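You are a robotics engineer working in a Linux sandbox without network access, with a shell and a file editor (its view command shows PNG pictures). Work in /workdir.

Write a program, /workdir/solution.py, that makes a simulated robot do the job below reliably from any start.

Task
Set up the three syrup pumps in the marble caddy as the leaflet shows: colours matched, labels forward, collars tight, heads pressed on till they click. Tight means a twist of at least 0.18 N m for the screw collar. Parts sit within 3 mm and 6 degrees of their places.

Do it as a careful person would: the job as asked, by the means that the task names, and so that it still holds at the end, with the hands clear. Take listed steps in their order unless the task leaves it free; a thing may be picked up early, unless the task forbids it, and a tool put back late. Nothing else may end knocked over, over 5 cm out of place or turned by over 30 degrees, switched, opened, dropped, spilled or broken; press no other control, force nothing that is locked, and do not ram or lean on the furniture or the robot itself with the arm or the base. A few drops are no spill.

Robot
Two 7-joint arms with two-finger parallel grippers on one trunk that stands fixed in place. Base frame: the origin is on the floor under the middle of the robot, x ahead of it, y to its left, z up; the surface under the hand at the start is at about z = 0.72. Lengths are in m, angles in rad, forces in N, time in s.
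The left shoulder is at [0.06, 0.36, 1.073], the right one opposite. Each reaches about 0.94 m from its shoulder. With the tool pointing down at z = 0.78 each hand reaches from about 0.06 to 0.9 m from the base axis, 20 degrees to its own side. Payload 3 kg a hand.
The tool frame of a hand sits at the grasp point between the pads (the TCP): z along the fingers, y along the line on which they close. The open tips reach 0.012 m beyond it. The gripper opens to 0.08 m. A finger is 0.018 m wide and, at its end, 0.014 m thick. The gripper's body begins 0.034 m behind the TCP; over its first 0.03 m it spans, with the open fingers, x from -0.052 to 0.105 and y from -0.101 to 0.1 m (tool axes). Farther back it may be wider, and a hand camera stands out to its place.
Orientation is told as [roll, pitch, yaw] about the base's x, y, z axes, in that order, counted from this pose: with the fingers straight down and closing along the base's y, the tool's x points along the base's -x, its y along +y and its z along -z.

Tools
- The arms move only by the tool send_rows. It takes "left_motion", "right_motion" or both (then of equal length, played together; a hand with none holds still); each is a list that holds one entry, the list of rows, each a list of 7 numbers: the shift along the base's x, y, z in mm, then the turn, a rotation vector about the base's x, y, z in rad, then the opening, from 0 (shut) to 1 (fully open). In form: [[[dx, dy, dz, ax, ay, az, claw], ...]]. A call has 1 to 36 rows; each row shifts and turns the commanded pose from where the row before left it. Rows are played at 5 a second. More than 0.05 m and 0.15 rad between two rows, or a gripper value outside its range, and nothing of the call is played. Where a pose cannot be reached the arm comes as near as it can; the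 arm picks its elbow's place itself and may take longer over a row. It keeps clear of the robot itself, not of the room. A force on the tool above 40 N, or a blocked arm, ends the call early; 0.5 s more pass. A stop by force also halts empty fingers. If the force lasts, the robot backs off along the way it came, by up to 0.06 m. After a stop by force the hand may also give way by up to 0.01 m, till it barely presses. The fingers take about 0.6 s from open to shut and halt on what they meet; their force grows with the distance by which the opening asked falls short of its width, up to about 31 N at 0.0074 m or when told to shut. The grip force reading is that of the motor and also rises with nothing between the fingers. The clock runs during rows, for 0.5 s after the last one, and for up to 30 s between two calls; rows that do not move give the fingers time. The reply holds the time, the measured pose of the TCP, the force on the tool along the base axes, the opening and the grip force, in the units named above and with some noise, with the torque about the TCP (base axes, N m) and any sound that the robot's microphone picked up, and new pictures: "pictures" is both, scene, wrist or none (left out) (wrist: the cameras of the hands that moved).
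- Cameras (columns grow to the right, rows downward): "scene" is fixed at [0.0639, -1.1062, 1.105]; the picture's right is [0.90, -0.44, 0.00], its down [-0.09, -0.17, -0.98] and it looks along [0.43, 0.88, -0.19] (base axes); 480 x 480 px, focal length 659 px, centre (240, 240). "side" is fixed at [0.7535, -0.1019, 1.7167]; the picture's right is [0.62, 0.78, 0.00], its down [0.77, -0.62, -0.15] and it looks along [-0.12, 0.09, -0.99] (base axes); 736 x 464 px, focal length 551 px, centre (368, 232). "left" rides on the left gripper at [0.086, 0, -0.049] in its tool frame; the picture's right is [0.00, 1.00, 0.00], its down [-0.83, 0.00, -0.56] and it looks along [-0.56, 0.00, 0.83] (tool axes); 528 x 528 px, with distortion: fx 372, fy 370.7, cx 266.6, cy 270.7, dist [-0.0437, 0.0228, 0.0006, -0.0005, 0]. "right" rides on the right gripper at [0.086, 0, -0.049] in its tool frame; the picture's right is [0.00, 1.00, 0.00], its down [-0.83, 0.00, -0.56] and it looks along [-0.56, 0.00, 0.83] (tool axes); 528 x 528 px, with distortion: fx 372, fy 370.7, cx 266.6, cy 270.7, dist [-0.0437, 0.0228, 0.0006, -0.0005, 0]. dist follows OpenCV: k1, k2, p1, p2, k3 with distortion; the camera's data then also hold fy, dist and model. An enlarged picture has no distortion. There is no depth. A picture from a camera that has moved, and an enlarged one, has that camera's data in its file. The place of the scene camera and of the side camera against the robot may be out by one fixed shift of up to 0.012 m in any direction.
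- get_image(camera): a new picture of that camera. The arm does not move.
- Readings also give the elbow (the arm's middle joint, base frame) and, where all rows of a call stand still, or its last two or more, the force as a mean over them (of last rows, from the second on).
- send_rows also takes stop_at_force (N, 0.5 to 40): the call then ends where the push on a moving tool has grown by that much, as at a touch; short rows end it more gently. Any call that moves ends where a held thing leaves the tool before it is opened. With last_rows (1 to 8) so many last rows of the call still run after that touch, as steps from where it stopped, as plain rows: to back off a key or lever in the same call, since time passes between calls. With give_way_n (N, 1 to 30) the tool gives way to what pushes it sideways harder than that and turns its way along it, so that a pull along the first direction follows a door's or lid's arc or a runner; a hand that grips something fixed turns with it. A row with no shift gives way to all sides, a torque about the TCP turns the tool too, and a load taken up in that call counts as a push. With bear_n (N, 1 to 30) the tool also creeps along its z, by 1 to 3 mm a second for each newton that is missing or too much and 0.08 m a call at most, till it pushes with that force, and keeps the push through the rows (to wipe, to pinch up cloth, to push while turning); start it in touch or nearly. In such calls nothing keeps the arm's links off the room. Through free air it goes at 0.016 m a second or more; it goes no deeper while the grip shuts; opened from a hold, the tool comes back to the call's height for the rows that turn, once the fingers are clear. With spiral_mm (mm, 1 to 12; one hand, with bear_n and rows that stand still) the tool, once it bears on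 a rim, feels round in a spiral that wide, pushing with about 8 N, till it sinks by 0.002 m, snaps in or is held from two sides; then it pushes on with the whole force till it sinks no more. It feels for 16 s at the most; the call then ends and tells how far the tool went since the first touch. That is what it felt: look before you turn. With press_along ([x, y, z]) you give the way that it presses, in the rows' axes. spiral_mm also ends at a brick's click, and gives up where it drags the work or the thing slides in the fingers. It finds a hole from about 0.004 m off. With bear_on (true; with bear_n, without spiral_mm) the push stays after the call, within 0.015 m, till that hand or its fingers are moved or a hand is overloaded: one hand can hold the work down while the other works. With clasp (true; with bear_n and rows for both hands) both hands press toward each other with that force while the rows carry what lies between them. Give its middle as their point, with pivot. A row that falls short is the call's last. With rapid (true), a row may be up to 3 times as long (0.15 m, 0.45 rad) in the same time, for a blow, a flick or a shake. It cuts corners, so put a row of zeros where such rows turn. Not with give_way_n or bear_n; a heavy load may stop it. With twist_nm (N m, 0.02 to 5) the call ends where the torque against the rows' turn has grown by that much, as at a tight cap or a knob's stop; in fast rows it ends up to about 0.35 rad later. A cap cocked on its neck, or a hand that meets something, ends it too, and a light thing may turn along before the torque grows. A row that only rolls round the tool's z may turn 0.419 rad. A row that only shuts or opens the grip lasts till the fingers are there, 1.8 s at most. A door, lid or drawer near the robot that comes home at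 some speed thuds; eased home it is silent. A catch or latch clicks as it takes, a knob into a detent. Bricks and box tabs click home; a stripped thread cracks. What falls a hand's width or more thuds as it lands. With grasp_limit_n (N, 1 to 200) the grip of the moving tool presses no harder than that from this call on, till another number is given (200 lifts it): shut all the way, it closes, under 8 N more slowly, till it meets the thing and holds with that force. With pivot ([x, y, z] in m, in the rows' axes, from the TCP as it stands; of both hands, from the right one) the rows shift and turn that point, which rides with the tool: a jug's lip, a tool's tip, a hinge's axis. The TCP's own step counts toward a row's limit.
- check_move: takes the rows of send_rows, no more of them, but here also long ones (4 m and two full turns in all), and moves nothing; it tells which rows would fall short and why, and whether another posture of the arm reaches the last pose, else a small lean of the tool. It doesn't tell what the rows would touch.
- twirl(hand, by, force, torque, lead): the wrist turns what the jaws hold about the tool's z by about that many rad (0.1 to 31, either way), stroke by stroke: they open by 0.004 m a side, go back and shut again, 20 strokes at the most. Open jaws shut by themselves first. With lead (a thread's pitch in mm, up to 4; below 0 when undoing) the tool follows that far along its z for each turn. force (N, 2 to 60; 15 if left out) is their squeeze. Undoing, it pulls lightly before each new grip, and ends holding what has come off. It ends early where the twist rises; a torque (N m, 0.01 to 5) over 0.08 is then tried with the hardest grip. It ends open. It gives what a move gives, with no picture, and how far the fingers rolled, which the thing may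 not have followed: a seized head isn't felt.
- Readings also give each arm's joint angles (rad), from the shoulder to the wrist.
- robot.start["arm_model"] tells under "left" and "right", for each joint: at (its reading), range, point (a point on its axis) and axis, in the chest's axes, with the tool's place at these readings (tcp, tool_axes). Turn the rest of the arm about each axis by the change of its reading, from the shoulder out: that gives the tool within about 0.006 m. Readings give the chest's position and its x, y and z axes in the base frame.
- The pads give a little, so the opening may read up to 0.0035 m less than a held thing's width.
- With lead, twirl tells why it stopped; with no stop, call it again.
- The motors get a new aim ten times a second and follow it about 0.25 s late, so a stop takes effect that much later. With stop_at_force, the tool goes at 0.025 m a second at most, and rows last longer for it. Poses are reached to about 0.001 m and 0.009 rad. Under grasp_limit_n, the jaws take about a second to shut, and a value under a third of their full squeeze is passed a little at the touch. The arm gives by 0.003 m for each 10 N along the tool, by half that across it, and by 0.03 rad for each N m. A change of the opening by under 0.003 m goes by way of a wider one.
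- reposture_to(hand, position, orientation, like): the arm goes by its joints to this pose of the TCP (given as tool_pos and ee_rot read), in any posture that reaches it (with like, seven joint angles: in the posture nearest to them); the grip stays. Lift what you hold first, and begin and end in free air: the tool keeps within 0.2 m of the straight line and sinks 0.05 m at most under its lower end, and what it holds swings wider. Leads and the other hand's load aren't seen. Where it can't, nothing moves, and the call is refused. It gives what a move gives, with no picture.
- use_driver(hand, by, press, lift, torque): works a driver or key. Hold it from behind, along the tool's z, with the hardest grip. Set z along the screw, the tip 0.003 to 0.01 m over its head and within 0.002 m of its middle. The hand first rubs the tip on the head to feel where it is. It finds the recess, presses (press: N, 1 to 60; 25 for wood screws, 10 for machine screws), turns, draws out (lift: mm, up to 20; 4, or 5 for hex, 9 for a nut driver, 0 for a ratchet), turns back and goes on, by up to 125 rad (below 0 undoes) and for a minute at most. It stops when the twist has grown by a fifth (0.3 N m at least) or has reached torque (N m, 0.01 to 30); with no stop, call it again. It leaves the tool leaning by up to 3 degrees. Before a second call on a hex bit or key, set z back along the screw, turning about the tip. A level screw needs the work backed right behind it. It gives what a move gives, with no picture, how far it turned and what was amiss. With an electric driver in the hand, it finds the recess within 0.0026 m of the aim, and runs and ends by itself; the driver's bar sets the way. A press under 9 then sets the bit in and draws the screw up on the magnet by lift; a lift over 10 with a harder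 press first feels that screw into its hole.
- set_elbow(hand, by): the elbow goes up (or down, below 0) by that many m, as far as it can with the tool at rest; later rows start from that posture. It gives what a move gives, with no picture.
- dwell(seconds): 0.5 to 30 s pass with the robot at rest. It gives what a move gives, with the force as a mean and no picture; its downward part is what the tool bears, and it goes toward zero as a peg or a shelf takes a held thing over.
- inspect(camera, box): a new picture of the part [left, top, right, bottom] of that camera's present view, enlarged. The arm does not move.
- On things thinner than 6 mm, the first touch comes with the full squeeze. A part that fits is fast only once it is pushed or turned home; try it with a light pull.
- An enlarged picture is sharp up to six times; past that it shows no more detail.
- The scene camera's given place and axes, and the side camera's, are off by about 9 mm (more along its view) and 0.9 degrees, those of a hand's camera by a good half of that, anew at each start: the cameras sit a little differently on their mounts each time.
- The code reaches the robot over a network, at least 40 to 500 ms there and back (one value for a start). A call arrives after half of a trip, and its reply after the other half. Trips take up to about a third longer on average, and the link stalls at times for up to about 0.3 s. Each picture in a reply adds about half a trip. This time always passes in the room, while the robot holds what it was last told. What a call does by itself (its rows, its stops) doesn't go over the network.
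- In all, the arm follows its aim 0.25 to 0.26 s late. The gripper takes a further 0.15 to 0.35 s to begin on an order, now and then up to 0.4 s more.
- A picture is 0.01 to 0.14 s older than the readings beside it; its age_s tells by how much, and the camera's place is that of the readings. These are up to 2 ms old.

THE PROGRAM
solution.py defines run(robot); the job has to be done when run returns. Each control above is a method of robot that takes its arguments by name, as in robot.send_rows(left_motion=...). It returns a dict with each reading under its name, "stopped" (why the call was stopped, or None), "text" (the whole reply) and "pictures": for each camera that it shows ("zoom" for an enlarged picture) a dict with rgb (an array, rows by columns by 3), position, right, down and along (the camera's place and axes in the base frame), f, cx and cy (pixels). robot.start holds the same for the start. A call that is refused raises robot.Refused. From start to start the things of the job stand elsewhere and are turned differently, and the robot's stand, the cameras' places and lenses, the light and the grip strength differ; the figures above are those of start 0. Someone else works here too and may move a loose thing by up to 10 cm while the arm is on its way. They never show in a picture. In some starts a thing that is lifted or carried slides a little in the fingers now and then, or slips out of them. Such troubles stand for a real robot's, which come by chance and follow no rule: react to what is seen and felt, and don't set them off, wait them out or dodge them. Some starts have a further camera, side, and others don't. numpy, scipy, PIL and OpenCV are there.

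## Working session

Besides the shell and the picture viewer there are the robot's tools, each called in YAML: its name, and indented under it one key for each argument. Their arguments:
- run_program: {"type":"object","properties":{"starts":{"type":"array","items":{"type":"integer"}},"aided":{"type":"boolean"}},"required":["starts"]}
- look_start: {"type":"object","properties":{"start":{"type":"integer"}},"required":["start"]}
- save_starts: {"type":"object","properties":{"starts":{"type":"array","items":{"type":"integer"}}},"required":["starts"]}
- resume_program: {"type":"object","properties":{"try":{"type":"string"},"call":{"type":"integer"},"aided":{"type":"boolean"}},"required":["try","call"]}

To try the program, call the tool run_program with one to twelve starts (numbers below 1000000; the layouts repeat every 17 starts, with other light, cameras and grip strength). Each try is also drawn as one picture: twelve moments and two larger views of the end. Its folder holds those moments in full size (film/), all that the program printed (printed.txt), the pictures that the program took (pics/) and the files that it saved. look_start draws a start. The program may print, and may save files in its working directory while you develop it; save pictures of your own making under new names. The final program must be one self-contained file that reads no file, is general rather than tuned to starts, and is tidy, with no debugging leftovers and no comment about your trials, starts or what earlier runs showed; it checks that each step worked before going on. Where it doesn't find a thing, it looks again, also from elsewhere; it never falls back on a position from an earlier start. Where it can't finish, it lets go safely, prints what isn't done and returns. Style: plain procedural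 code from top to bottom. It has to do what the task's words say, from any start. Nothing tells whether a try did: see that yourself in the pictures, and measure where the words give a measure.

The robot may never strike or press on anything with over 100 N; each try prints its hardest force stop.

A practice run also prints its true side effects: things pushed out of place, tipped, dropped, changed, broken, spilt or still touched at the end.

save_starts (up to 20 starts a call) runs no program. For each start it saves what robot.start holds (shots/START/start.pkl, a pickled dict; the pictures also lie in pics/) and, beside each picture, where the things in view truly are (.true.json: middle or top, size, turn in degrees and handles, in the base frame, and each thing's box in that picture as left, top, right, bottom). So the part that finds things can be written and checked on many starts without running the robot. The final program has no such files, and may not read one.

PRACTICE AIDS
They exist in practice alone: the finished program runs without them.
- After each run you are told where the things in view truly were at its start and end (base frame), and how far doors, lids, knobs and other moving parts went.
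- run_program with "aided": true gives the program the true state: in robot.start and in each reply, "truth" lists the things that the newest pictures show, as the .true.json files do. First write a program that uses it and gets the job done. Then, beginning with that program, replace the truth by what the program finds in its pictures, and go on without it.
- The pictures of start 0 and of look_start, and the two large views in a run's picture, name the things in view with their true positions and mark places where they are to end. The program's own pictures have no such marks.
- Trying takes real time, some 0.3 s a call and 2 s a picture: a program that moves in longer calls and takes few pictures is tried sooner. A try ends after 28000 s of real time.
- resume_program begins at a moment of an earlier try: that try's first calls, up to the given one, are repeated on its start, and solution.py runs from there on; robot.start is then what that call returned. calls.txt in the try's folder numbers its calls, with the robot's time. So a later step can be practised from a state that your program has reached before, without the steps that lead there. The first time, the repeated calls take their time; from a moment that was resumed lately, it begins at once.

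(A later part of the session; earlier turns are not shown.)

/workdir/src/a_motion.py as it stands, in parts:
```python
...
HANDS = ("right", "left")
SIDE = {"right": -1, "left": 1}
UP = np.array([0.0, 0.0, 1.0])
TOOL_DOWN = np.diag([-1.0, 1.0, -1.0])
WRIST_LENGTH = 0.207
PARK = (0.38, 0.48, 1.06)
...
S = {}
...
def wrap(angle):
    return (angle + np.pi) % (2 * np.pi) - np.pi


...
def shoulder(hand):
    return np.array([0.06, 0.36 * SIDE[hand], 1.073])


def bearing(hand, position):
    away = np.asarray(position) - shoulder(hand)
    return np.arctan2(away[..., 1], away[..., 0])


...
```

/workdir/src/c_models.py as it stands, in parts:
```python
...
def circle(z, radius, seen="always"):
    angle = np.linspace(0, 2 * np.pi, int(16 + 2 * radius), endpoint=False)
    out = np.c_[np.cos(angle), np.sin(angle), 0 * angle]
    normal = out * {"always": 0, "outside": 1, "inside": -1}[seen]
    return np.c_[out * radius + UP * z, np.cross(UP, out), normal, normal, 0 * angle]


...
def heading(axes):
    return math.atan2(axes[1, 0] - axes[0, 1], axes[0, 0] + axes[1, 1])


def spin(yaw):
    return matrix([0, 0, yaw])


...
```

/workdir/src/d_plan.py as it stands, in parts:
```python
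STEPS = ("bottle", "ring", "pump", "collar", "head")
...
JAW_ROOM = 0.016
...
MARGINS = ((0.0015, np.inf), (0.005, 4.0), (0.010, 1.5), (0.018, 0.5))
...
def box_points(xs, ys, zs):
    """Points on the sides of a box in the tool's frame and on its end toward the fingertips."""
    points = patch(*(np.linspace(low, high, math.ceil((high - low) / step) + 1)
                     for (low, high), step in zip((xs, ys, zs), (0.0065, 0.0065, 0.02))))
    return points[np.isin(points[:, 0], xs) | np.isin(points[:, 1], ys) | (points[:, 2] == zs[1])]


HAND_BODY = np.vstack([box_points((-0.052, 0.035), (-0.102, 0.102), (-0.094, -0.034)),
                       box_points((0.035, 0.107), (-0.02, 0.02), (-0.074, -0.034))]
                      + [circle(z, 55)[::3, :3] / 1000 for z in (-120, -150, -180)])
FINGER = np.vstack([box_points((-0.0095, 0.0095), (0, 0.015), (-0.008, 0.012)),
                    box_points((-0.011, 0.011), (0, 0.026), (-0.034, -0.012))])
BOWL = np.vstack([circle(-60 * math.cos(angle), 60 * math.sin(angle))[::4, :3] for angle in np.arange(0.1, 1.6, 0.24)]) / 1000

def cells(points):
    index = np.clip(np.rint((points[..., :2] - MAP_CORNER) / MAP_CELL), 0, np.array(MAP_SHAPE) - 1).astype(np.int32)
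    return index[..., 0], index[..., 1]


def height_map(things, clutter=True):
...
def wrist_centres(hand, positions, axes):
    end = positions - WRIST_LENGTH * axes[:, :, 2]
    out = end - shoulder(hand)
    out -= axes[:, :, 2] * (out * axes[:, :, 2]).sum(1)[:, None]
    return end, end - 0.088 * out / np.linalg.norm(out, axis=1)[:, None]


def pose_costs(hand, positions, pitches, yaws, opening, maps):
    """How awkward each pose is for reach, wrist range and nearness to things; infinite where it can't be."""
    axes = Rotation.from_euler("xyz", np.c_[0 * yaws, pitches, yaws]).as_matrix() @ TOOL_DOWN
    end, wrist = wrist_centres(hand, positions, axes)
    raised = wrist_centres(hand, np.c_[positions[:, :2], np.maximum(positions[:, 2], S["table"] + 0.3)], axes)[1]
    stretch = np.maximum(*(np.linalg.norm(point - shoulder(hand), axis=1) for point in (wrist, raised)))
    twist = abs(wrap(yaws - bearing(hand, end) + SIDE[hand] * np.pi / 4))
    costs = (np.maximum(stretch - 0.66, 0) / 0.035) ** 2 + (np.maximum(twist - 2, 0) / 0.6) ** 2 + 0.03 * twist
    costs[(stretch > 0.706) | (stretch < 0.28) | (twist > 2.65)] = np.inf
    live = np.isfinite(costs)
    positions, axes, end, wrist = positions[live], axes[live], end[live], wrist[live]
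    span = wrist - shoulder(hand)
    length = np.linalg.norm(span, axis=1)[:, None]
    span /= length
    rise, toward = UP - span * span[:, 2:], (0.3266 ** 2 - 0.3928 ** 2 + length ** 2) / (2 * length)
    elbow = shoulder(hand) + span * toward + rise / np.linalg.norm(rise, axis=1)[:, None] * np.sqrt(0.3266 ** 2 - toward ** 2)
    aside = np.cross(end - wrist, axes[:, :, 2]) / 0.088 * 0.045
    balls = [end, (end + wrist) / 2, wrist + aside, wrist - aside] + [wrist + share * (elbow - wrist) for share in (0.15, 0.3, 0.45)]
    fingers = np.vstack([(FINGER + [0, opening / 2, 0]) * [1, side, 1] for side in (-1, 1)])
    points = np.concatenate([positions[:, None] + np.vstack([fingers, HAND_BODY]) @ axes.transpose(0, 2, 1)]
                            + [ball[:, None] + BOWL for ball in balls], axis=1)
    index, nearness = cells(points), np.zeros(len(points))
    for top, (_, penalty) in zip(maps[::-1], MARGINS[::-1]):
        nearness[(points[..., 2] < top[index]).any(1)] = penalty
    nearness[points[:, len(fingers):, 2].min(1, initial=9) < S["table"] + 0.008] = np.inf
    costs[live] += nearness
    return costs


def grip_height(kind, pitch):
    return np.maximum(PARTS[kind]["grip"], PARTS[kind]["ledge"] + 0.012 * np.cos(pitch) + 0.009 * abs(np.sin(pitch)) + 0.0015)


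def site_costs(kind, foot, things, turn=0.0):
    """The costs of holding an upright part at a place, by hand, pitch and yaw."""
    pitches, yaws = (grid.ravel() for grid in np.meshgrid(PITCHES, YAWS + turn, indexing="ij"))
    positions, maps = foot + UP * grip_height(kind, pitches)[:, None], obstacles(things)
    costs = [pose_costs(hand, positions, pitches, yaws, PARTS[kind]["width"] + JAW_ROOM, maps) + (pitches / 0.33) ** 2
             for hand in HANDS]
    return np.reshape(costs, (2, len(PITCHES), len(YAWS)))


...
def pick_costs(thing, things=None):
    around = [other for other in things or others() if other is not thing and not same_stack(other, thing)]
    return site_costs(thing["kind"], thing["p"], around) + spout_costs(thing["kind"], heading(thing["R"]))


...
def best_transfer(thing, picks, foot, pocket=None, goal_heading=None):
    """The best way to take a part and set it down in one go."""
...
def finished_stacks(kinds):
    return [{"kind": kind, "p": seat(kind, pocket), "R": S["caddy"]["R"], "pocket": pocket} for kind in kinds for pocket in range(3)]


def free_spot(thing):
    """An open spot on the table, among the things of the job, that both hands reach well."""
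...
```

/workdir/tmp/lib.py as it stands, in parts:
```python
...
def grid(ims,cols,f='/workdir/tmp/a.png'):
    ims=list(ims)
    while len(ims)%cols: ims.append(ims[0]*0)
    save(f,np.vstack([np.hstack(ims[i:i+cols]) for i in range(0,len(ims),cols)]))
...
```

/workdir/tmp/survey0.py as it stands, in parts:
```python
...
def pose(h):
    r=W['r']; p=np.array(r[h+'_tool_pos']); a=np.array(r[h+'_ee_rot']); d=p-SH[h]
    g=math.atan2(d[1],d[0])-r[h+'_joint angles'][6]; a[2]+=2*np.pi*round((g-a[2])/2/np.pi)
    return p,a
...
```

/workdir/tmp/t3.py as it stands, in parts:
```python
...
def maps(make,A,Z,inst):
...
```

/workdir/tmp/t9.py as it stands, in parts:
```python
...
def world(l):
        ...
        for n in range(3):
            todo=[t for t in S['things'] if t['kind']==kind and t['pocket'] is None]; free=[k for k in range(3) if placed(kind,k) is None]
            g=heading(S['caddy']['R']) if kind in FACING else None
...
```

View /workdir/start0/pics/000_side.png

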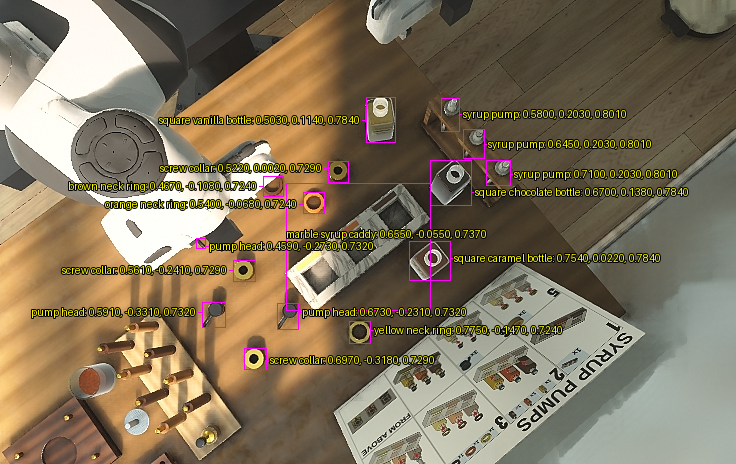

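View /workdir/start0/pics/000_scene.png

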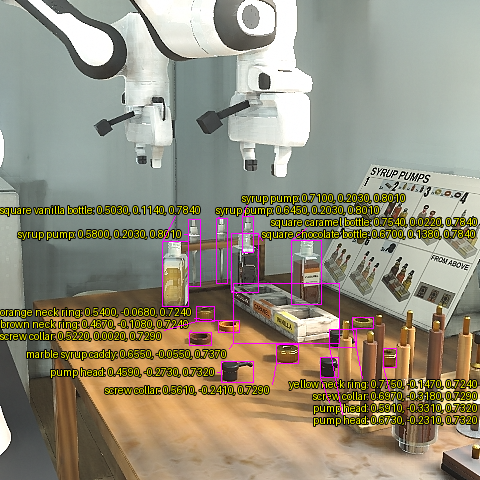

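```bash
cd /workdir; cat tmp/t5.py tmp/t6.py tmp/t7.py tmp/t8.py tmp/truth.py; cat tmp/base.py; ls runs; ls runs/014*/ | head -30
```

```text
from lib import *
def colour(points,normal,p,R,V):
    out=[]
    for v in V:
        P=p+points@R.T/1000; px=project(v,P)[None]; s=v['p']-P.mean(0); s/=np.linalg.norm(s)
        if sample(v['mask'],px).all() and s@R@normal>0.3: out.append(np.median(sample(v['log'],px)[0],0))
    return np.array(out).reshape(-1,3)
for l in map(int,sys.argv[1:]):
    V=load(l)[::2]; T=true_things(l); F=[]
    for kind in MODELS:
        z=0.728 if kind=='pump' else 0.72; n=1 if kind=='caddy' else 3
        C=candidates(kind,V,z,(0.3,1.0,-0.5,0.5),n+2); out='';E=[]
        for p,R,s in C:
            p2,R2,s2=fit(MODELS[kind],p,R,V,[.002,.002,.001,0,0,0.05*(kind in('caddy','bottle','head'))])
            q=min(T,key=lambda q:np.linalg.norm((q['p']-p2)[:2])); e=(p2-q['p'])*1000; hit=np.linalg.norm(e[:2])<5 and q['kind']==kind
            out+=' %.2f/%.2f'%(s,s2)+('*' if hit else q['kind'][:2] if np.linalg.norm(e[:2])<12 else '')
            if hit:
                dy=np.degrees(np.arctan2(R2[1,0],R2[0,0])-q['yaw']); m=90 if kind=='bottle' else 360; dy=(dy+m/2)%m-m/2
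                E.append([e[0],e[1],(p2[2]-z)*1000,dy*(kind in('caddy','bottle','head'))]); F.append(dict(q,p=p2,R=spin(q['yaw']+np.radians(dy))))
        print(l,kind,out,np.round(np.mean(E,0),1),np.round(abs(np.array(E)).max(0),1),flush=True)
    pickle.dump(F,open(SETS[l]+'/found.pkl','wb'))
from lib import *
import warnings; warnings.simplefilter('ignore')
for l in map(int,sys.argv[1:]):
    V=load(l); F=pickle.load(open(SETS[l]+'/found.pkl','rb')); o1=o2=o3=o4=''
    for q in sorted(F,key=lambda q:q['colour'] or 0):
        p,R=q['p'],q['R']
        if q['kind']=='bottle':
            s=[match(LABEL,p,R@spin(k*np.pi/2),V) for k in range(4)]
            o1+=' %.2f/%.2f'%(s[0],max(s[1:]))
            c=np.vstack([tints(patch(np.linspace(-14,14,5),[-22],np.linspace(12,32,4)),[0,-1,0],p,R@spin(k*np.pi/2),V) for k in range(4)]+[tints(circle(84,17)[:,:3],UP,p,R,V)])
            o2+=' %.2f,%.2f,%.2f |'%(np.nanmedian(c[:,0]-c[:,1]),np.nanmedian(c[:,1]-c[:,2]),np.nanmedian(c[:,0]-c[:,2]))
        if q['kind']=='ring':
            c=tints(circle(9,16.5)[:,:3],UP,p,R,V); t=tints(circle(0,32)[:,:3],UP,p,R,V)
            o3+=' %.2f,%.2f,%.2f,%.2f |'%(np.nanmedian(c[:,0]-c[:,1]),np.nanmedian(c[:,1]-c[:,2]),np.nanmedian(c[:,0]-c[:,2]),np.nanmedian(c[:,0]-t[:,0]))
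        if q['kind']=='caddy':
            for x in POCKETS:
                c=tints(patch(x+np.linspace(-18,18,7),[-33],[34]),UP,p,R,V); o4+=' %.2f,%.2f,%.2f |'%(np.nanmedian(c[:,0]-c[:,1]),np.nanmedian(c[:,1]-c[:,2]),np.nanmedian(c[:,0]-c[:,2]))
    print(l,'L',o1,'B',o2,'R',o3,'C',o4)
from lib import *
rows=[]
X,Z=np.meshgrid(np.arange(-24,24,.5),np.arange(100,0,-.5)); G=np.stack([X,0*X-23.2,Z],-1)/1000
for l in map(int,sys.argv[1:]):
    V=load(l); F=pickle.load(open(SETS[l]+'/found.pkl','rb')); ims=[]
    for q in sorted([q for q in F if q['kind']=='bottle'],key=lambda q:q['colour']):
        for k in range(4):
            R=q['R']@spin(k*np.pi/2); P=q['p']+G@R.T; tot=0; n=1e-9; best=0
            for v in V:
                s=v['p']-P[90,48]; d=np.linalg.norm(s); f=-s@R[:,1]/d; px=project(v,P)
                if f>0.15 and sample(v['mask'],px[40:170]).all():
                    w=(f/d)**3; tot=tot+w*sample(v['log'],px); n+=w; best=max(best,f)
            im=np.exp(tot/n+0*G)-10; im=np.clip(im/np.percentile(im,99)*255,0,255).astype(np.uint8); cv2.putText(im,'%d %.2f'%(l,best),(2,196),0,0.4,(0,255,0)); ims.append(im)
    rows+=ims
grid(rows,12)
from lib import *
def topmap(P,k=2):
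    H=np.zeros((140,200)); ij=np.rint((P[:,:2]-[0.3,-0.65])/0.006).astype(int); ok=(ij>=0).all(1)&(ij<H.shape).all(1)
    np.maximum.at(H,tuple(ij[ok].T),P[ok,2]-0.72); im=cv2.applyColorMap(np.clip(H/0.25*255,0,255).astype(np.uint8),cv2.COLORMAP_TURBO)[...,::-1].copy(); im[H==0]=255
    return cv2.resize(im[::-1,::-1],None,fx=k,fy=k,interpolation=cv2.INTER_NEAREST)
if __name__=='__main__':
  ims=[]
  for l in map(int,sys.argv[1:]):
    V=load(l); t=time.time(); P=raised_points(V,0.72); print(l,len(P),time.time()-t); np.save(SETS[l]+'/cloud.npy',P); ims.append(topmap(P,4))
  grid(ims,2)
import json,glob,numpy as np
def truth(s):
    T={}
    for f in glob.glob(f'/workdir/shots/{s%17}/pics/*.true.json'):
        for t in json.load(open(f))['things']:
            T[(t['name'],tuple(t['centre']))]=t
    return [T[k] for k in sorted(T)]
import numpy as np, cv2, pickle
from scipy.spatial.transform import Rotation as Rot
S={'claw':{'left':1.0,'right':1.0},'log':[]}
F=open('out.txt','w')
def say(*a): print(*a,file=F); F.flush()
def init(robot): S['robot']=robot; S['r']=robot.start
def pose(h): return np.array(S['r'][h+'_tool_pos'],float), Rot.from_euler('xyz',S['r'][h+'_ee_rot']).as_matrix()
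def note(tag,h,r):
    S['r']=r
    extra=[l for l in r['text'].split('\n') if not l.startswith(('t:','left','right','chest'))]
    if tag: say(tag,r['t'],r[h+'_tool_pos'],r[h+'_ee_rot'],'F',r[h+'_force'],'T',r[h+'_ft_torque'],'w',r[h+'_gripper_width'],r[h+'_grasp_force'],'stop:',[e[:400] for e in extra], {k:v for k,v in r.items() if not k.startswith(('left','right','chest','text','pictures','stopped')) and k!='t'})
    return r
def rows(h,rs,tag='',**kw):
    return note(tag,h,S['robot'].send_rows(**{h+'_motion':[[[float(v) for v in r] for r in rs]]},**kw))
def go(h,p=None,rpy=None,claw=None,step=0.04,tag='',still=1,**kw):
    p0,Ra=pose(h); p=p0 if p is None else np.array(p,float)
    rv=np.zeros(3) if rpy is None else Rot.from_matrix(Rot.from_euler('xyz',rpy).as_matrix()@Ra.T).as_rotvec()
    if claw is not None: S['claw'][h]=claw
    c=S['claw'][h]
    n=int(max(1,np.ceil(np.linalg.norm(p-p0)/step),np.ceil(np.linalg.norm(rv)/0.13)))
    return rows(h,[list((p-p0)/n*1000)+list(rv/n)+[c]]*n+[[0]*6+[c]]*still,tag,**kw)
def settle(h,p,rpy,tag='',**kw):
    go(h,p,rpy,**kw)
    for k in range(4):
        if np.linalg.norm((pose(h)[0]-p)[:2])<0.0005: break
        go(h,p,rpy)
    note(tag+f' settle{k}',h,S['r'])
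def grip(h,c,tag='',**kw):
    S['claw'][h]=c; return rows(h,[[0]*6+[c]]*3,tag,**kw)
def dz(h,d,step=0.04,tag='',**kw):
    n=int(np.ceil(abs(d)/step)); return rows(h,[[0,0,d/n*1000,0,0,0,S['claw'][h]]]*n,tag,**kw)
def shot(h,tag,box=None):
    r=S['robot'].get_image(camera=h) if box is None else S['robot'].inspect(camera=h,box=[int(b) for b in box])
    S['log'].append((tag,h,list(r['pictures'].values())[0],pose(h) if h in('left','right') else None))
    pickle.dump(S['log'],open('log.pkl','wb'))
def side(tag,p,size=100):
    c=S['scene']; d=np.array(p)-c['position']; u=c['cx']+c['f']*(d@c['right'])/(d@c['along']); v=c['cy']+c['f']*(d@c['down'])/(d@c['along'])
    shot('scene',tag,[u-size/2,v-size/2,u+size/2,v+size/2])
002_start0
003_start3
004_start0
004_start1
004_start9
005_start0
006_start0
007_start0
008_start0
009_start0
010_start0
011_start13
011_start15
011_start18
011_start3
011_start5
011_start6
011_start8
011_start9
012_start19
012_start21
013_start17
013_start20
013_start22
013_start23
013_start24
013_start25
013_start26
013_start27
013_start28
013_start29
013_start30
013_start35
014_start31
014_start32
014_start33
015_start0
016_start2
017_start0
runs/014_start31/:
calls.txt
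cloud.npy
film
film.png
found.pkl
log.pkl
mount.pkl
out.txt
pics
printed.txt
solution.py

runs/014_start32/:
calls.txt
cloud.npy
film
film.png
found.pkl
log.pkl
mount.pkl
out.txt
pics
printed.txt
solution.py

runs/014_start33/:
calls.txt
cloud.npy
film
```

```bash
cd /workdir; python - <<'E'
s=open('src/d_plan.py').read()
a=s.index('HAND_BODY ='); b=s.index('FINGER =')
s=s[:a]+'''HAND_BODY = np.vstack([box_points((-0.023, 0.023), (-0.102, 0.102), (-0.054, -0.034)),
                       box_points((-0.032, 0.032), (-0.102, 0.102), (-0.1, -0.054)),
                       box_points((-0.053, -0.03), (-0.02, 0.02), (-0.09, -0.041)),
                       box_points((0.03, 0.07), (-0.008, 0.008), (-0.1, -0.066)),
                       box_points((0.07, 0.111), (-0.016, 0.016), (-0.08, -0.038))]
                      + [circle(z, 45)[::3, :3] / 1000 for z in (-100, -125, -150)])
'''+s[b:]
a=s.index('BOWL ='); b=s.index('def cells')
s=s[:a]+'''BOWL = np.vstack([circle(-50 * math.cos(angle), 50 * math.sin(angle))[::4, :3] for angle in np.arange(0.1, 1.6, 0.24)]) / 50


'''+s[b:]
a=s.index('def pose_costs'); b=s.index('def grip_height')
s=s[:a]+'''def arm_points(hand, positions, axes, opening):
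    """Points on the fingers, and on the hand, the wrist and the forearm, for each pose."""
    end, wrist = wrist_centres(hand, positions, axes)
    length = np.linalg.norm(wrist - shoulder(hand), axis=1)[:, None]
    span = (wrist - shoulder(hand)) / length
    rise, toward = UP - span * span[:, 2:], np.minimum((UPPER_ARM ** 2 - FOREARM ** 2 + length ** 2) / (2 * length), UPPER_ARM)
    elbow = shoulder(hand) + span * toward + rise / np.linalg.norm(rise, axis=1)[:, None] * np.sqrt(UPPER_ARM ** 2 - toward ** 2)
    inward = -SIDE[hand] * np.cross(end - wrist, axes[:, :, 2]) / 0.088
    balls = ([(end, 0.048), ((end + wrist) / 2, 0.05)] + [(wrist + shift * inward, 0.054) for shift in (-0.01, 0.035, 0.08)]
             + [(wrist + share * (elbow - wrist) + shift * inward, radius)
                for share, shift, radius in ((0.12, 0.09, 0.042), (0.25, 0.085, 0.04), (0.4, 0.06, 0.045), (0.55, 0.01, 0.06))])
    fingers = np.vstack([(FINGER + [0, opening / 2, 0]) * [1, side, 1] for side in (-1, 1)])
    fingers, body = (positions[:, None] + points @ axes.transpose(0, 2, 1) for points in (fingers, HAND_BODY))
    return fingers, np.concatenate([body] + [middle[:, None] + radius * BOWL for middle, radius in balls], axis=1)


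def reach_costs(hand, positions, axes, yaws, up_to):
    """How awkward each pose is for the arm's reach and the wrist's range, also when raised to a height."""
    end, wrist = wrist_centres(hand, positions, axes)
    raised = wrist_centres(hand, np.c_[positions[:, :2], np.maximum(positions[:, 2], up_to)], axes)[1]
    stretch = np.maximum(*(np.linalg.norm(point - shoulder(hand), axis=1) for point in (wrist, raised)))
    twist = abs(wrap(yaws - bearing(hand, end) + SIDE[hand] * np.pi / 4))
    costs = (np.maximum(stretch - 0.66, 0) / 0.035) ** 2 + (np.maximum(twist - 2, 0) / 0.6) ** 2 + 0.03 * twist
    return np.where((stretch > 0.706) | (stretch < 0.28) | (twist > 2.65), np.inf, costs)


def pose_costs(hand, positions, pitches, yaws, opening, maps, up_to=0.0):
    """How awkward each pose is for the arm and by its nearness to things; infinite where it can't be."""
    axes = Rotation.from_euler("xyz", np.c_[0 * yaws, pitches, yaws]).as_matrix() @ TOOL_DOWN
    costs = reach_costs(hand, positions, axes, yaws, up_to)
    live = np.isfinite(costs)
    fingers, body = arm_points(hand, positions[live], axes[live], opening)
    points = np.concatenate([fingers, body], axis=1)
    index, nearness = cells(points), np.zeros(len(points))
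    for top, (_, penalty) in zip(maps[::-1], MARGINS[::-1]):
        nearness[(points[..., 2] < top[index]).any(1)] = penalty
    nearness[body[..., 2].min(1, initial=9) < S["table"] + 0.008] = np.inf
    costs[live] += nearness
    return costs


'''+s[b:]
s=s.replace('''PARTS[kind]["width"] + JAW_ROOM, maps) + (pitches / 0.33) ** 2
             for hand in HANDS]''','''PARTS[kind]["width"] + JAW_ROOM, maps, S["table"] + 0.3)
             + (pitches / 0.33) ** 2 for hand in HANDS]''')
s+='''

def loose(*kinds):
    return [thing for thing in S["things"] if thing["kind"] in kinds and thing["pocket"] is None]


def hemmed_in(thing):
    """How awkward it will be to take a loose part once the steps before its own are done."""
    step = STEPS.index(thing["kind"])
    return pick_costs(thing, loose("caddy", *STEPS[step:]) + finished_stacks(STEPS[:step + 1])).min()
'''
open('src/d_plan.py','w').write(s)
s=open('src/a_motion.py').read()
s=s.replace('WRIST_LENGTH = 0.207','UPPER_ARM, FOREARM, WRIST_LENGTH = 0.3266, 0.3928, 0.207')
open('src/a_motion.py','w').write(s)
s=open('tmp/t9.py').read()
s=s.replace('''            todo=[t for''','''            if kind=='bottle' or (kind=='pump' and n==0):
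              for t in loose('ring','collar','head'):
                later=hemmed_in(t)
                if later>2.5:
                    spot=free_spot(t); pl=best_transfer(t,pick_costs(t),spot)
                    out+=' <%s %.1f now %.1f'%(t['kind'][0],later,pl['cost'])
                    if pl['cost']<min(later-1,6): t['p']=spot; t['R']=spin(pl['place_yaw']-pl['pick_yaw'])@t['R']; out+=' ->%.1f'%hemmed_in(t)
                    out+='>'
            todo=[t for''')
open('tmp/t9.py','w').write(s)
E
cd tmp; export OMP_NUM_THREADS=1 OPENBLAS_NUM_THREADS=1; (python t9.py 0 1 2 3 4 5 6 7 8 > o1.txt 2>&1 &  python t9.py 9 10 11 12 13 14 15 16 > o2.txt 2>&1; wait); cat o1.txt o2.txt
```

```text
Still running in the background as job /tmp/bash_jobs.1000/a6bb325a54aa (pid 3046).
```

```bash
cd /workdir/tmp; cat o1.txt o2.txt; top -bn1 | head -15
```

```text
0 77s  |B 0.1 0.5l-1 1.1 |R 0.2r+1 0.5 0.7 |P 0.5 0.5 0.9r-1 |C 0.0 0.0 0.5 |H 0.1 0.1 2.2r-3(1.3,0.0;2.2)
1 80s  |B <r inf now 5.3 ->0.0> <r inf now inf> <c inf now 2.7 ->0.0> 0.1 <r inf now inf> 0.1 <r inf now inf> 0.9l-2 |R 0.0 0.0 infr-6(inf,0.0;inf) |P 0.5 0.5 0.5 |C 0.0 0.0 0.8l-1 |H 0.6 2.2l-3(1.4,0.0;2.2) infr-6(1.4,0.0;2.1)
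2 93s  |B <c 4.5 now 3.7> 0.0 <c 4.5 now 3.7> 0.0 <c 4.5 now 5.0> 0.9r+1 |R 0.0 1.3l-2 1.6 |P <c 4.5 now 1.7 ->0.0> 0.2l+1 0.5 0.5 |C 0.0 0.0 1.7l-1 |H 0.4 0.0 2.2l-3(1.4,0.0;2.2)
3 63s  |B <c 6.3 now 9.6> infr-6(0.1,1.3;2.3) <c 6.3 now 9.6> 1.6l-2 <c 6.3 now 9.6> 2.1r-1(0.1,0.4;0.8) |R 2.7r-3(0.0,1.8;2.7) 0.8r-1 8.9r+5(1.6,1.2;3.6) |P <c 6.3 now 9.6> 3.3l-3(0.5,1.3;0.0) 2.1l-2(0.5,1.0;0.0) 2.6r-3(0.5,0.4;0.0) |C 1.7l-2 0.7r-1 11.2r+6(6.3,1.4;11.9) |H 2.2r-3(0.0,1.4;2.2) 2.4l-2(0.0,1.0;1.7) 0.8r-1
4 96s  |B <h inf now inf> <h 5.5 now inf> <h 4.2 now 4.3> 0.0 <h inf now inf> <h 5.5 now inf> <h 4.2 now 4.3> 0.1 <h inf now inf> <h 5.5 now inf> <h 4.2 now 4.3> 0.9r-2 |R 0.0 0.0 1.2 |P <h inf now inf> <h 5.5 now 2.1 ->0.0> <h 4.2 now 4.3> 0.6 0.5 1.5 |C 0.0 0.5 0.5 |H 0.0 4.4r-1(4.2,0.0;4.3) infr-6(inf,0.0;inf)
5 92s  |B <h inf now inf> <c inf now 2.3 ->0.0> 0.1 <h inf now inf> 0.2r-1 <h inf now inf> 0.6 |R 0.0 0.0 0.5 |P <h inf now inf> 0.6 0.5 0.9r-1 |C 0.0 0.0 0.5 |H 0.1 0.0 infr-6(inf,0.0;inf)
9 89s  |B <r 8.9 now inf> <h inf now inf> 0.1 <r 8.9 now inf> <h inf now inf> 0.2r-1 <r 8.9 now 7.9> <h inf now inf> 1.7l-2 |R 0.0 1.3r-1 11.7l+5(8.9,0.0;11.2) |P <h inf now inf> 0.5 0.5 0.5 |C 0.0 0.0 2.5r-2(2.1,0.0;2.5) |H 1.6r-2 2.9l-3(1.3,0.0;2.2) infr-6(inf,0.0;inf)
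10 87s  |B <h inf now 0.7 ->0.0> <h 2.7 now 0.5 ->0.0> <c inf now inf> 0.0 <c inf now inf> 0.2 <c inf now inf> 3.0l-3(1.9,0.0;3.0) |R 0.0 0.0 0.2 |P <c inf now inf> 1.5l-2 0.5 0.5 |C 0.0 0.0 infr-6(inf,0.0;inf) |H 0.1 0.1 0.6
11 92s  |B <r inf now inf> <h inf now inf> 0.6 <r inf now inf> <h inf now inf> 1.6r-2 <r inf now inf> <h inf now inf> 1.9r-2 |R 0.0 0.0 infr-6(inf,0.0;inf) |P <h inf now 2.8 ->0.0> 0.7l-1 0.5 2.0r-2(0.5,0.0;0.0) |C 0.0 0.5 0.9r-1 |H 0.0 0.7r-1 2.2r+3(1.4,0.0;2.2)
12 92s  |B <c 4.7 now 0.7 ->0.0> 0.0 0.2l-1 0.2l-1 |R 0.0 0.0 2.3r-2(1.9,0.0;2.3) |P 0.5 0.5 0.5 |C 0.0 0.0 0.0 |H 0.1 0.1 0.1
13 92s  |B <h inf now inf> <h inf now inf> <r 3.8 now 2.3 ->0.0> 0.2 <h inf now inf> <h inf now inf> 0.0 <h inf now inf> <h inf now inf> 0.7l-1 |R 0.1 0.0 1.9r-1 |P <h inf now inf> <h inf now inf> 0.5 0.8l-1 0.5 |C 0.3r-1 0.0 0.6 |H 0.1 infr-6(inf,0.0;inf) infr-6(inf,0.0;inf)
14 92s  |B <c 2.7 now 4.2> 0.1 <c 2.7 now 4.2> 0.3r+1 <c 2.7 now 0.2 ->0.0> 0.8l-2 |R 0.0 0.0 0.0 |P 0.5 1.1r+1 0.5 |C 0.0 0.0 3.2l-3(2.4,0.0;3.2) |H 0.0 0.6 0.5
top - 19:15:26 up  2:05,  0 users,  load average: 2.05, 1.83, 1.36
Tasks: 77 total, 3 running, 74 sleep, 0 d-sleep, 0 stopped, 0 zombie
%Cpu(s): 81.4 us, 14.0 sy,  0.0 ni,  0.0 id,  0.0 wa,  0.0 hi,  0.0 si,  4.7 st 
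MiB Mem :   3987.3 total,   3223.6 free,    722.1 used,    261.1 buff/cache     
MiB Swap:      0.0 total,      0.0 free,      0.0 used.   3265.1 avail Mem 

  PID USER      PR  NI    VIRT    RES    SHR S  %CPU  %MEM     TIME+ COMMAND
 3051 agent     20   0  535668 211256  52504 R  96.1   5.2   9:31.47 python3.13
 3050 agent     20   0  585676 269632  52448 R  91.3   6.6   9:30.73 python3.13
  441 root      20   0   22208  16640   5628 S   4.8   0.4   0:58.11 python3.13
    1 root      10 -10   67872  13300   9904 S   0.0   0.3   0:41.29 process_a+
    2 root      20   0       0      0      0 S   0.0   0.0   0:00.00 kthreadd
    3 root      20   0       0      0      0 S   0.0   0.0   0:00.00 pool_work+
    4 root       0 -20       0      0      0 I   0.0   0.0   0:00.00 kworker/R+
    5 root       0 -20       0      0      0 I   0.0   0.0   0:00.00 kworker/R+
```

```bash
cd /workdir/tmp; export OMP_NUM_THREADS=1 OPENBLAS_NUM_THREADS=1; sleep 100; cat o1.txt o2.txt | grep -E '^(6|7|8|15|16) '; cat > t11.py <<'E'
from t9 import *
ims=[]
for l in map(int,sys.argv[1:]):
    world(l); top=height_map(S['things'])
    H=np.maximum(top-0.72,0); im=cv2.applyColorMap(np.clip(H/0.3*255,0,255).astype(np.uint8),cv2.COLORMAP_TURBO)[...,::-1].copy(); im[H==0]=255
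    im=np.ascontiguousarray(im[150:550,200:700][::-1,::-1])
    for t in loose('ring','collar','head'):
        c=pick_costs(t).min()
        if c>2.5:
            free=site_costs(t['kind'],t['p'],[]) ; cl=S['clutter']; S['clutter']=cl[:1]; none=site_costs(t['kind'],t['p'],[]); S['clutter']=cl
            i,j=cells(t['p']); cv2.circle(im,(int(699-j),int(549-i)),16,(255,0,0),2)
            print(l,t['kind'],t['p'],'yaw %.0f'%np.degrees(heading(t['R'])),'cost %.1f clutter only %.1f empty %.1f'%(c,free.min(),none.min()))
    cv2.putText(im,str(l),(5,25),0,1,(0,0,0),2); ims.append(im)
grid(ims,3)
E
python t11.py 1 3 4 5 9 10 11 13 2
```

```text
6 90s  |B <r 5.1 now 4.1 ->0.0> <h inf now 0.9 ->0.0> <c inf now 1.8 ->0.0> 0.1 4.0l-4(2.5,0.0;3.9) 6.4l+3(3.3,0.0;4.8) |R 0.0 0.0 0.2r-1 |P 0.5 0.8l-2 3.0l-3(1.8,0.0;0.0) |C 0.0 0.0 0.2r-1 |H 0.0 0.1 0.1
7 93s  |B <h inf now 1.4 ->0.0> <c 8.2 now 1.1 ->0.0> <r inf now 3.6 ->0.0> 0.0 0.1 0.9 |R 0.0 0.6 1.5 |P 1.0l-1 0.5 0.5 |C 0.0 0.0 0.7l-1 |H 0.1 0.9 0.6
15 86s  |B 0.0 0.5 0.2r-1 |R 0.0 0.2l-1 0.5 |P 0.5 0.5 0.5 |C 0.0 0.0 0.2r-1 |H 0.1 0.0 2.6r+3(1.3,0.0;2.2)
1 ring [0.83 0.02 0.72] yaw -159 cost 3.8 clutter only 3.4 empty 3.2
1 ring [0.85 0.11 0.72] yaw 18 cost inf clutter only 4.0 empty 2.6
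3 collar [ 0.9  -0.29  0.72] yaw -133 cost 6.3 clutter only 6.3 empty 3.6
4 ring [0.7  0.16 0.72] yaw 26 cost 4.5 clutter only 1.2 empty 0.0
4 head [ 0.68 -0.32  0.72] yaw 124 cost inf clutter only 2.9 empty 0.0
4 head [ 0.78 -0.09  0.72] yaw -61 cost inf clutter only 1.9 empty 0.4
4 head [ 0.81 -0.23  0.72] yaw 72 cost 4.2 clutter only 1.3 empty 0.2
5 head [ 0.68 -0.36  0.72] yaw -93 cost inf clutter only 2.8 empty 0.0
9 ring [0.83 0.   0.72] yaw -30 cost inf clutter only 4.6 empty 4.1
9 head [ 0.69 -0.35  0.72] yaw 103 cost inf clutter only 1.3 empty 0.0
10 ring [0.52 0.06 0.72] yaw 53 cost 4.9 clutter only 0.0 empty 0.0
10 collar [0.82 0.12 0.72] yaw 73 cost inf clutter only 4.2 empty 0.9
11 ring [0.66 0.12 0.72] yaw -1 cost inf clutter only 1.3 empty 0.0
11 head [ 0.82 -0.15  0.72] yaw 37 cost inf clutter only 0.6 empty 0.6
13 head [ 0.67 -0.32  0.72] yaw 112 cost inf clutter only 5.6 empty 0.0
13 head [ 0.87 -0.25  0.72] yaw 33 cost inf clutter only 6.0 empty 1.4
2 ring [0.44 0.1  0.72] yaw 52 cost 5.5 clutter only 0.0 empty 0.0
2 collar [0.75 0.05 0.72] yaw 94 cost 3.4 clutter only 0.1 empty 0.1
```

View /workdir/tmp/a.png

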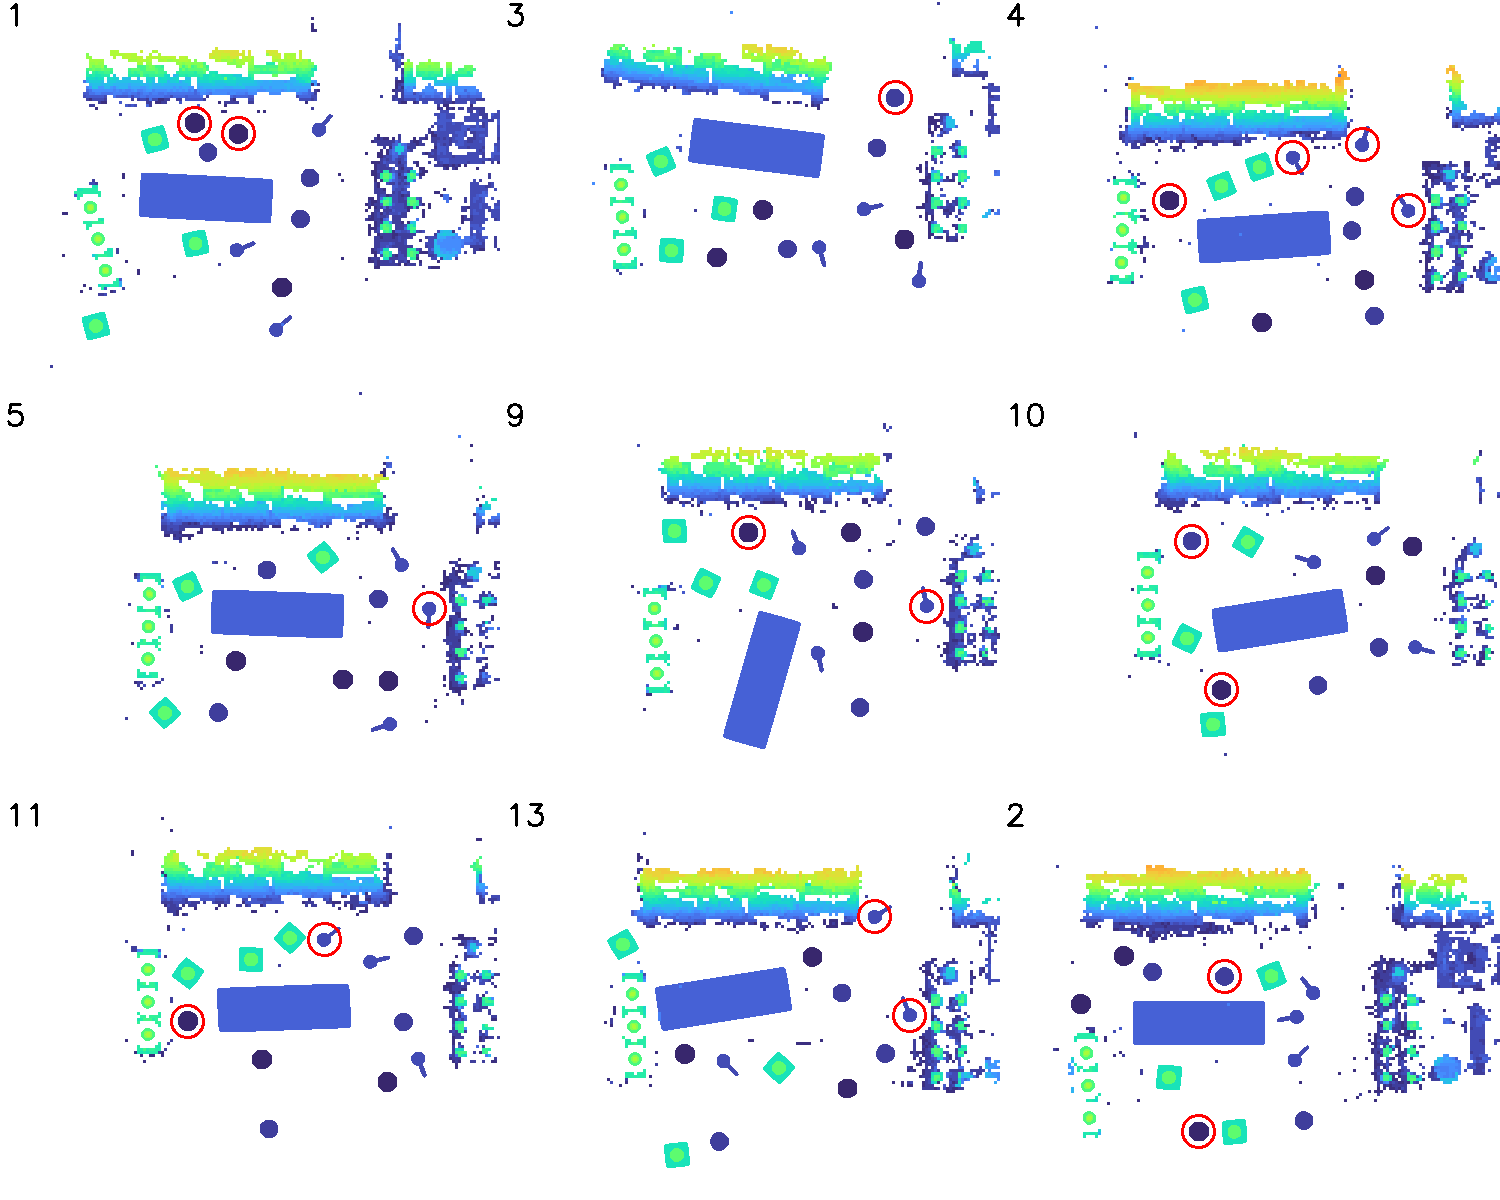

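```bash
cd /workdir/runs; for r in 007 008 009; do echo == $r; sed -n '39,200p' ${r}_start0/solution.py; done | cut -c1-220; cut -c1-330 009_start0/out.txt | tail -30
```

```text
== 007
def run(robot):
    init(robot); h='right'; S['claw'][h]=0
    note('start',h,robot.dwell(seconds=0.5))
    S['scene']=robot.get_image(camera='scene')['pictures']['scene']
    P=[0.6543,-0.14]
    rows(h,[[0]*7]*3,'spiral',bear_n=8,spiral_mm=3); side('spiral',P+[0.87],80); shot(h,'collar spiral')
    for k in range(3):
        r=note('twirl',h,robot.twirl(hand=h,by=9,force=15,torque=0.25,lead=3)); side('twirl',P+[0.87],80); shot(h,'collar twirl')
        if 'tight' in r['text'] or 'twist' in r['text']: break
    grip(h,0.7,'open'); dz(h,0.07); shot(h,'collar placed');side('collar placed',P+[0.87],80)
    B=[0.591,-0.331]; a=np.radians(15+90-180)
    go(h,B+[0.95],[0,0,a]); settle(h,B+[0.80],[0,0,a],claw=0.6); shot(h,'head hover'); shot(h,'head hover z',[164,200,364,400])
    go(h,B+[0.80],[0,0,a+1.57]); shot(h,'head hover'); shot(h,'head hover z',[164,200,364,400])
== 008
def run(robot):
    init(robot); h='right'; S['claw'][h]=0.6
    note('start',h,robot.dwell(seconds=0.5))
    S['scene']=robot.get_image(camera='scene')['pictures']['scene']
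    P=[0.6556,-0.1394]
    B=[0.591,-0.331]; a=np.radians(15+90)
    d=np.array([np.sin(np.radians(15)),-np.cos(np.radians(15))]); B=list(np.array(B)-0.0125*d*0)
    go(h,B+[0.86],[0,0,0.9]); go(h,[0.591,-0.25,0.86],[0,0,a]); shot(h,'head x')
    a=np.radians(15+90-180)
    go(h,B+[0.86],[0,0,0]);settle(h,B+[0.80],[0,0,a])
    settle(h,B+[0.741],[0,0,a],'head'); shot(h,'head pre'); grip(h,0,'grip',grasp_limit_n=200); dz(h,0.2,tag='lift'); shot(h,'head held')
    a=0.0
    go(h,P+[0.94],[0,0,a]); settle(h,P+[0.918],[0,0,a],'over'); shot(h,'head over'); side('head over',P+[0.89],80)
    dz(h,-0.02,0.002,'insert',stop_at_force=3); side('head touch',P+[0.89],80); shot(h,'head touch')
    rows(h,[[0]*7]*3,'spiral',bear_n=8,spiral_mm=3); side('spiral',P+[0.89],80); shot(h,'head spiral')
    for f in (10,15,20,25,30):
        r=rows(h,[[0]*7]*8,'press %d'%f,bear_n=f)
        if 'click' in r['text']: break
    side('pressed',P+[0.89],80); shot(h,'head pressed')
    dz(h,0.004,0.001,'pull',stop_at_force=4)
    grip(h,0.7,'open'); dz(h,0.07); shot(h,'head placed');side('head placed',P+[0.89],80)
== 009
def run(robot):
    init(robot); h='right'; S['claw'][h]=0.6
    note('start',h,robot.dwell(seconds=0.5))
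    S['scene']=robot.get_image(camera='scene')['pictures']['scene']
    P=[0.6556,-0.1394]
    B=[0.591,-0.331]; a=np.radians(15+90)
    d=np.array([np.sin(np.radians(15)),-np.cos(np.radians(15))]); B=list(np.array(B)-0.0125*d)
    go(h,B+[0.86],[0,0,0.9])
    a=np.radians(15+90-180)
    go(h,B+[0.86],[0,0,0]);settle(h,B+[0.80],[0,0,a])
    settle(h,B+[0.741],[0,0,a],'head'); shot(h,'head pre'); grip(h,0,'grip',grasp_limit_n=200); dz(h,0.2,tag='lift'); shot(h,'head held')
    a=0.0
    go(h,P+[0.94],[0,0,a]); settle(h,P+[0.918],[0,0,a],'over'); shot(h,'head over'); side('head over',P+[0.89],80)
    dz(h,-0.02,0.002,'insert',stop_at_force=3); side('head touch',P+[0.89],80); shot(h,'head touch')
    rows(h,[[0]*7]*3,'spiral',bear_n=8,spiral_mm=3); side('spiral',P+[0.89],80); shot(h,'head spiral')
    for f in (10,15,20,25,30):
        r=rows(h,[[0]*7]*8,'press %d'%f,bear_n=f)
        if 'click' in r['text']: break
    side('pressed',P+[0.89],80); shot(h,'head pressed')
    dz(h,0.004,0.001,'pull',stop_at_force=4)
    grip(h,0.7,'open'); dz(h,0.07); shot(h,'head placed');side('head placed',P+[0.89],80)
start 251.1 [0.5885, -0.3332, 0.7994] [0.002, 0.007, 0.192] F [0.6, -0.1, 0.1] T [0.03, -0.01, -0.01] w 0.0478 0.1 stop: [] {}
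 settle1 260.9 [0.5875, -0.3187, 0.8002] [0.0, -0.005, -1.307] F [0.5, -0.3, 0.4] T [-0.02, 0.0, -0.04] w 0.0478 0.0 stop: [] {}
head settle3 267.6 [0.5879, -0.3187, 0.7415] [0.004, 0.003, -1.307] F [-0.2, 0.4, -0.6] T [0.02, -0.01, 0.02] w 0.0478 0.1 stop: [] {}
grip 270.0 [0.5878, -0.3187, 0.7414] [0.004, 0.003, -1.307] F [-0.2, -0.6, 0.3] T [-0.02, -0.02, 0.0] w 0.0246 31.3 stop: [] {}
lift 271.8 [0.5894, -0.3198, 0.9394] [0.004, 0.003, -1.307] F [0.2, -0.6, -1.1] T [-0.01, 0.04, 0.0] w 0.0246 31.1 stop: [] {}
over settle3 282.1 [0.6557, -0.14, 0.9189] [0.003, -0.005, 0.005] F [0.1, 0.4, 0.3] T [0.01, 0.01, 0.03] w 0.0246 30.5 stop: [] {}
insert 285.1 [0.6559, -0.1395, 0.9122] [0.003, -0.004, 0.005] F [-0.2, 1.9, 0.5] T [0.0, -0.01, -0.02] w 0.0246 31.3 stop: ["stopped in row 6 (right hand): the force on the tool changed by as much as was asked; the commanded pose now lies on the row's line, as far along as the tool got"] {}
spiral 289.3 [0.6556, -0.1389, 0.9039] [0.007, -0.002, 0.002] F [-0.8, 0.1, 0.7] T [0.01, 0.02, 0.0] w 0.0246 31.2 stop: ['the right tool went since the first touch: [-0.001, 0.0002, -0.008]', 'stopped in row 3 (right hand): it sank and bears again, or is held from two sides; the commanded pose is now the measured one'] {'the ri
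press 10 292.9 [0.657, -0.139, 0.9033] [0.007, -0.007, 0.002] F [-1.8, -0.4, 9.8] T [0.01, 0.06, -0.04] w 0.0246 31.3 stop: [] {}
press 15 295.4 [0.657, -0.1389, 0.8995] [0.009, -0.009, 0.002] F [-2.1, -0.8, 13.7] T [-0.05, 0.04, 0.03] w 0.0246 30.7 stop: ['heard: snap'] {'heard': 'snap'}
press 20 297.9 [0.6581, -0.1388, 0.8993] [0.009, -0.012, 0.002] F [-2.9, -1.7, 19.0] T [0.0, 0.03, 0.01] w 0.0246 30.8 stop: [] {}
press 25 300.3 [0.658, -0.1386, 0.8993] [0.009, -0.014, 0.002] F [-3.7, -3.2, 24.5] T [-0.08, 0.04, 0.0] w 0.0246 31.2 stop: [] {}
press 30 302.8 [0.6588, -0.1385, 0.8991] [0.009, -0.017, 0.002] F [-3.9, -3.7, 30.6] T [-0.08, 0.05, 0.01] w 0.0246 31.3 stop: [] {}
pull 305.2 [0.659, -0.1387, 0.8995] [0.01, -0.025, 0.0] F [-0.3, 0.1, 1.1] T [-0.05, 0.02, 0.0] w 0.0246 31.1 stop: ["stopped in row 2 (right hand): the force on the tool changed by as much as was asked; the commanded pose now lies on the row's line, as far along as the tool got"] {}
open 307.3 [0.6589, -0.1387, 0.8994] [0.009, -0.025, 0.0] F [0.1, 0.2, 0.0] T [-0.03, -0.01, 0.0] w 0.0558 0.0 stop: [] {}
```

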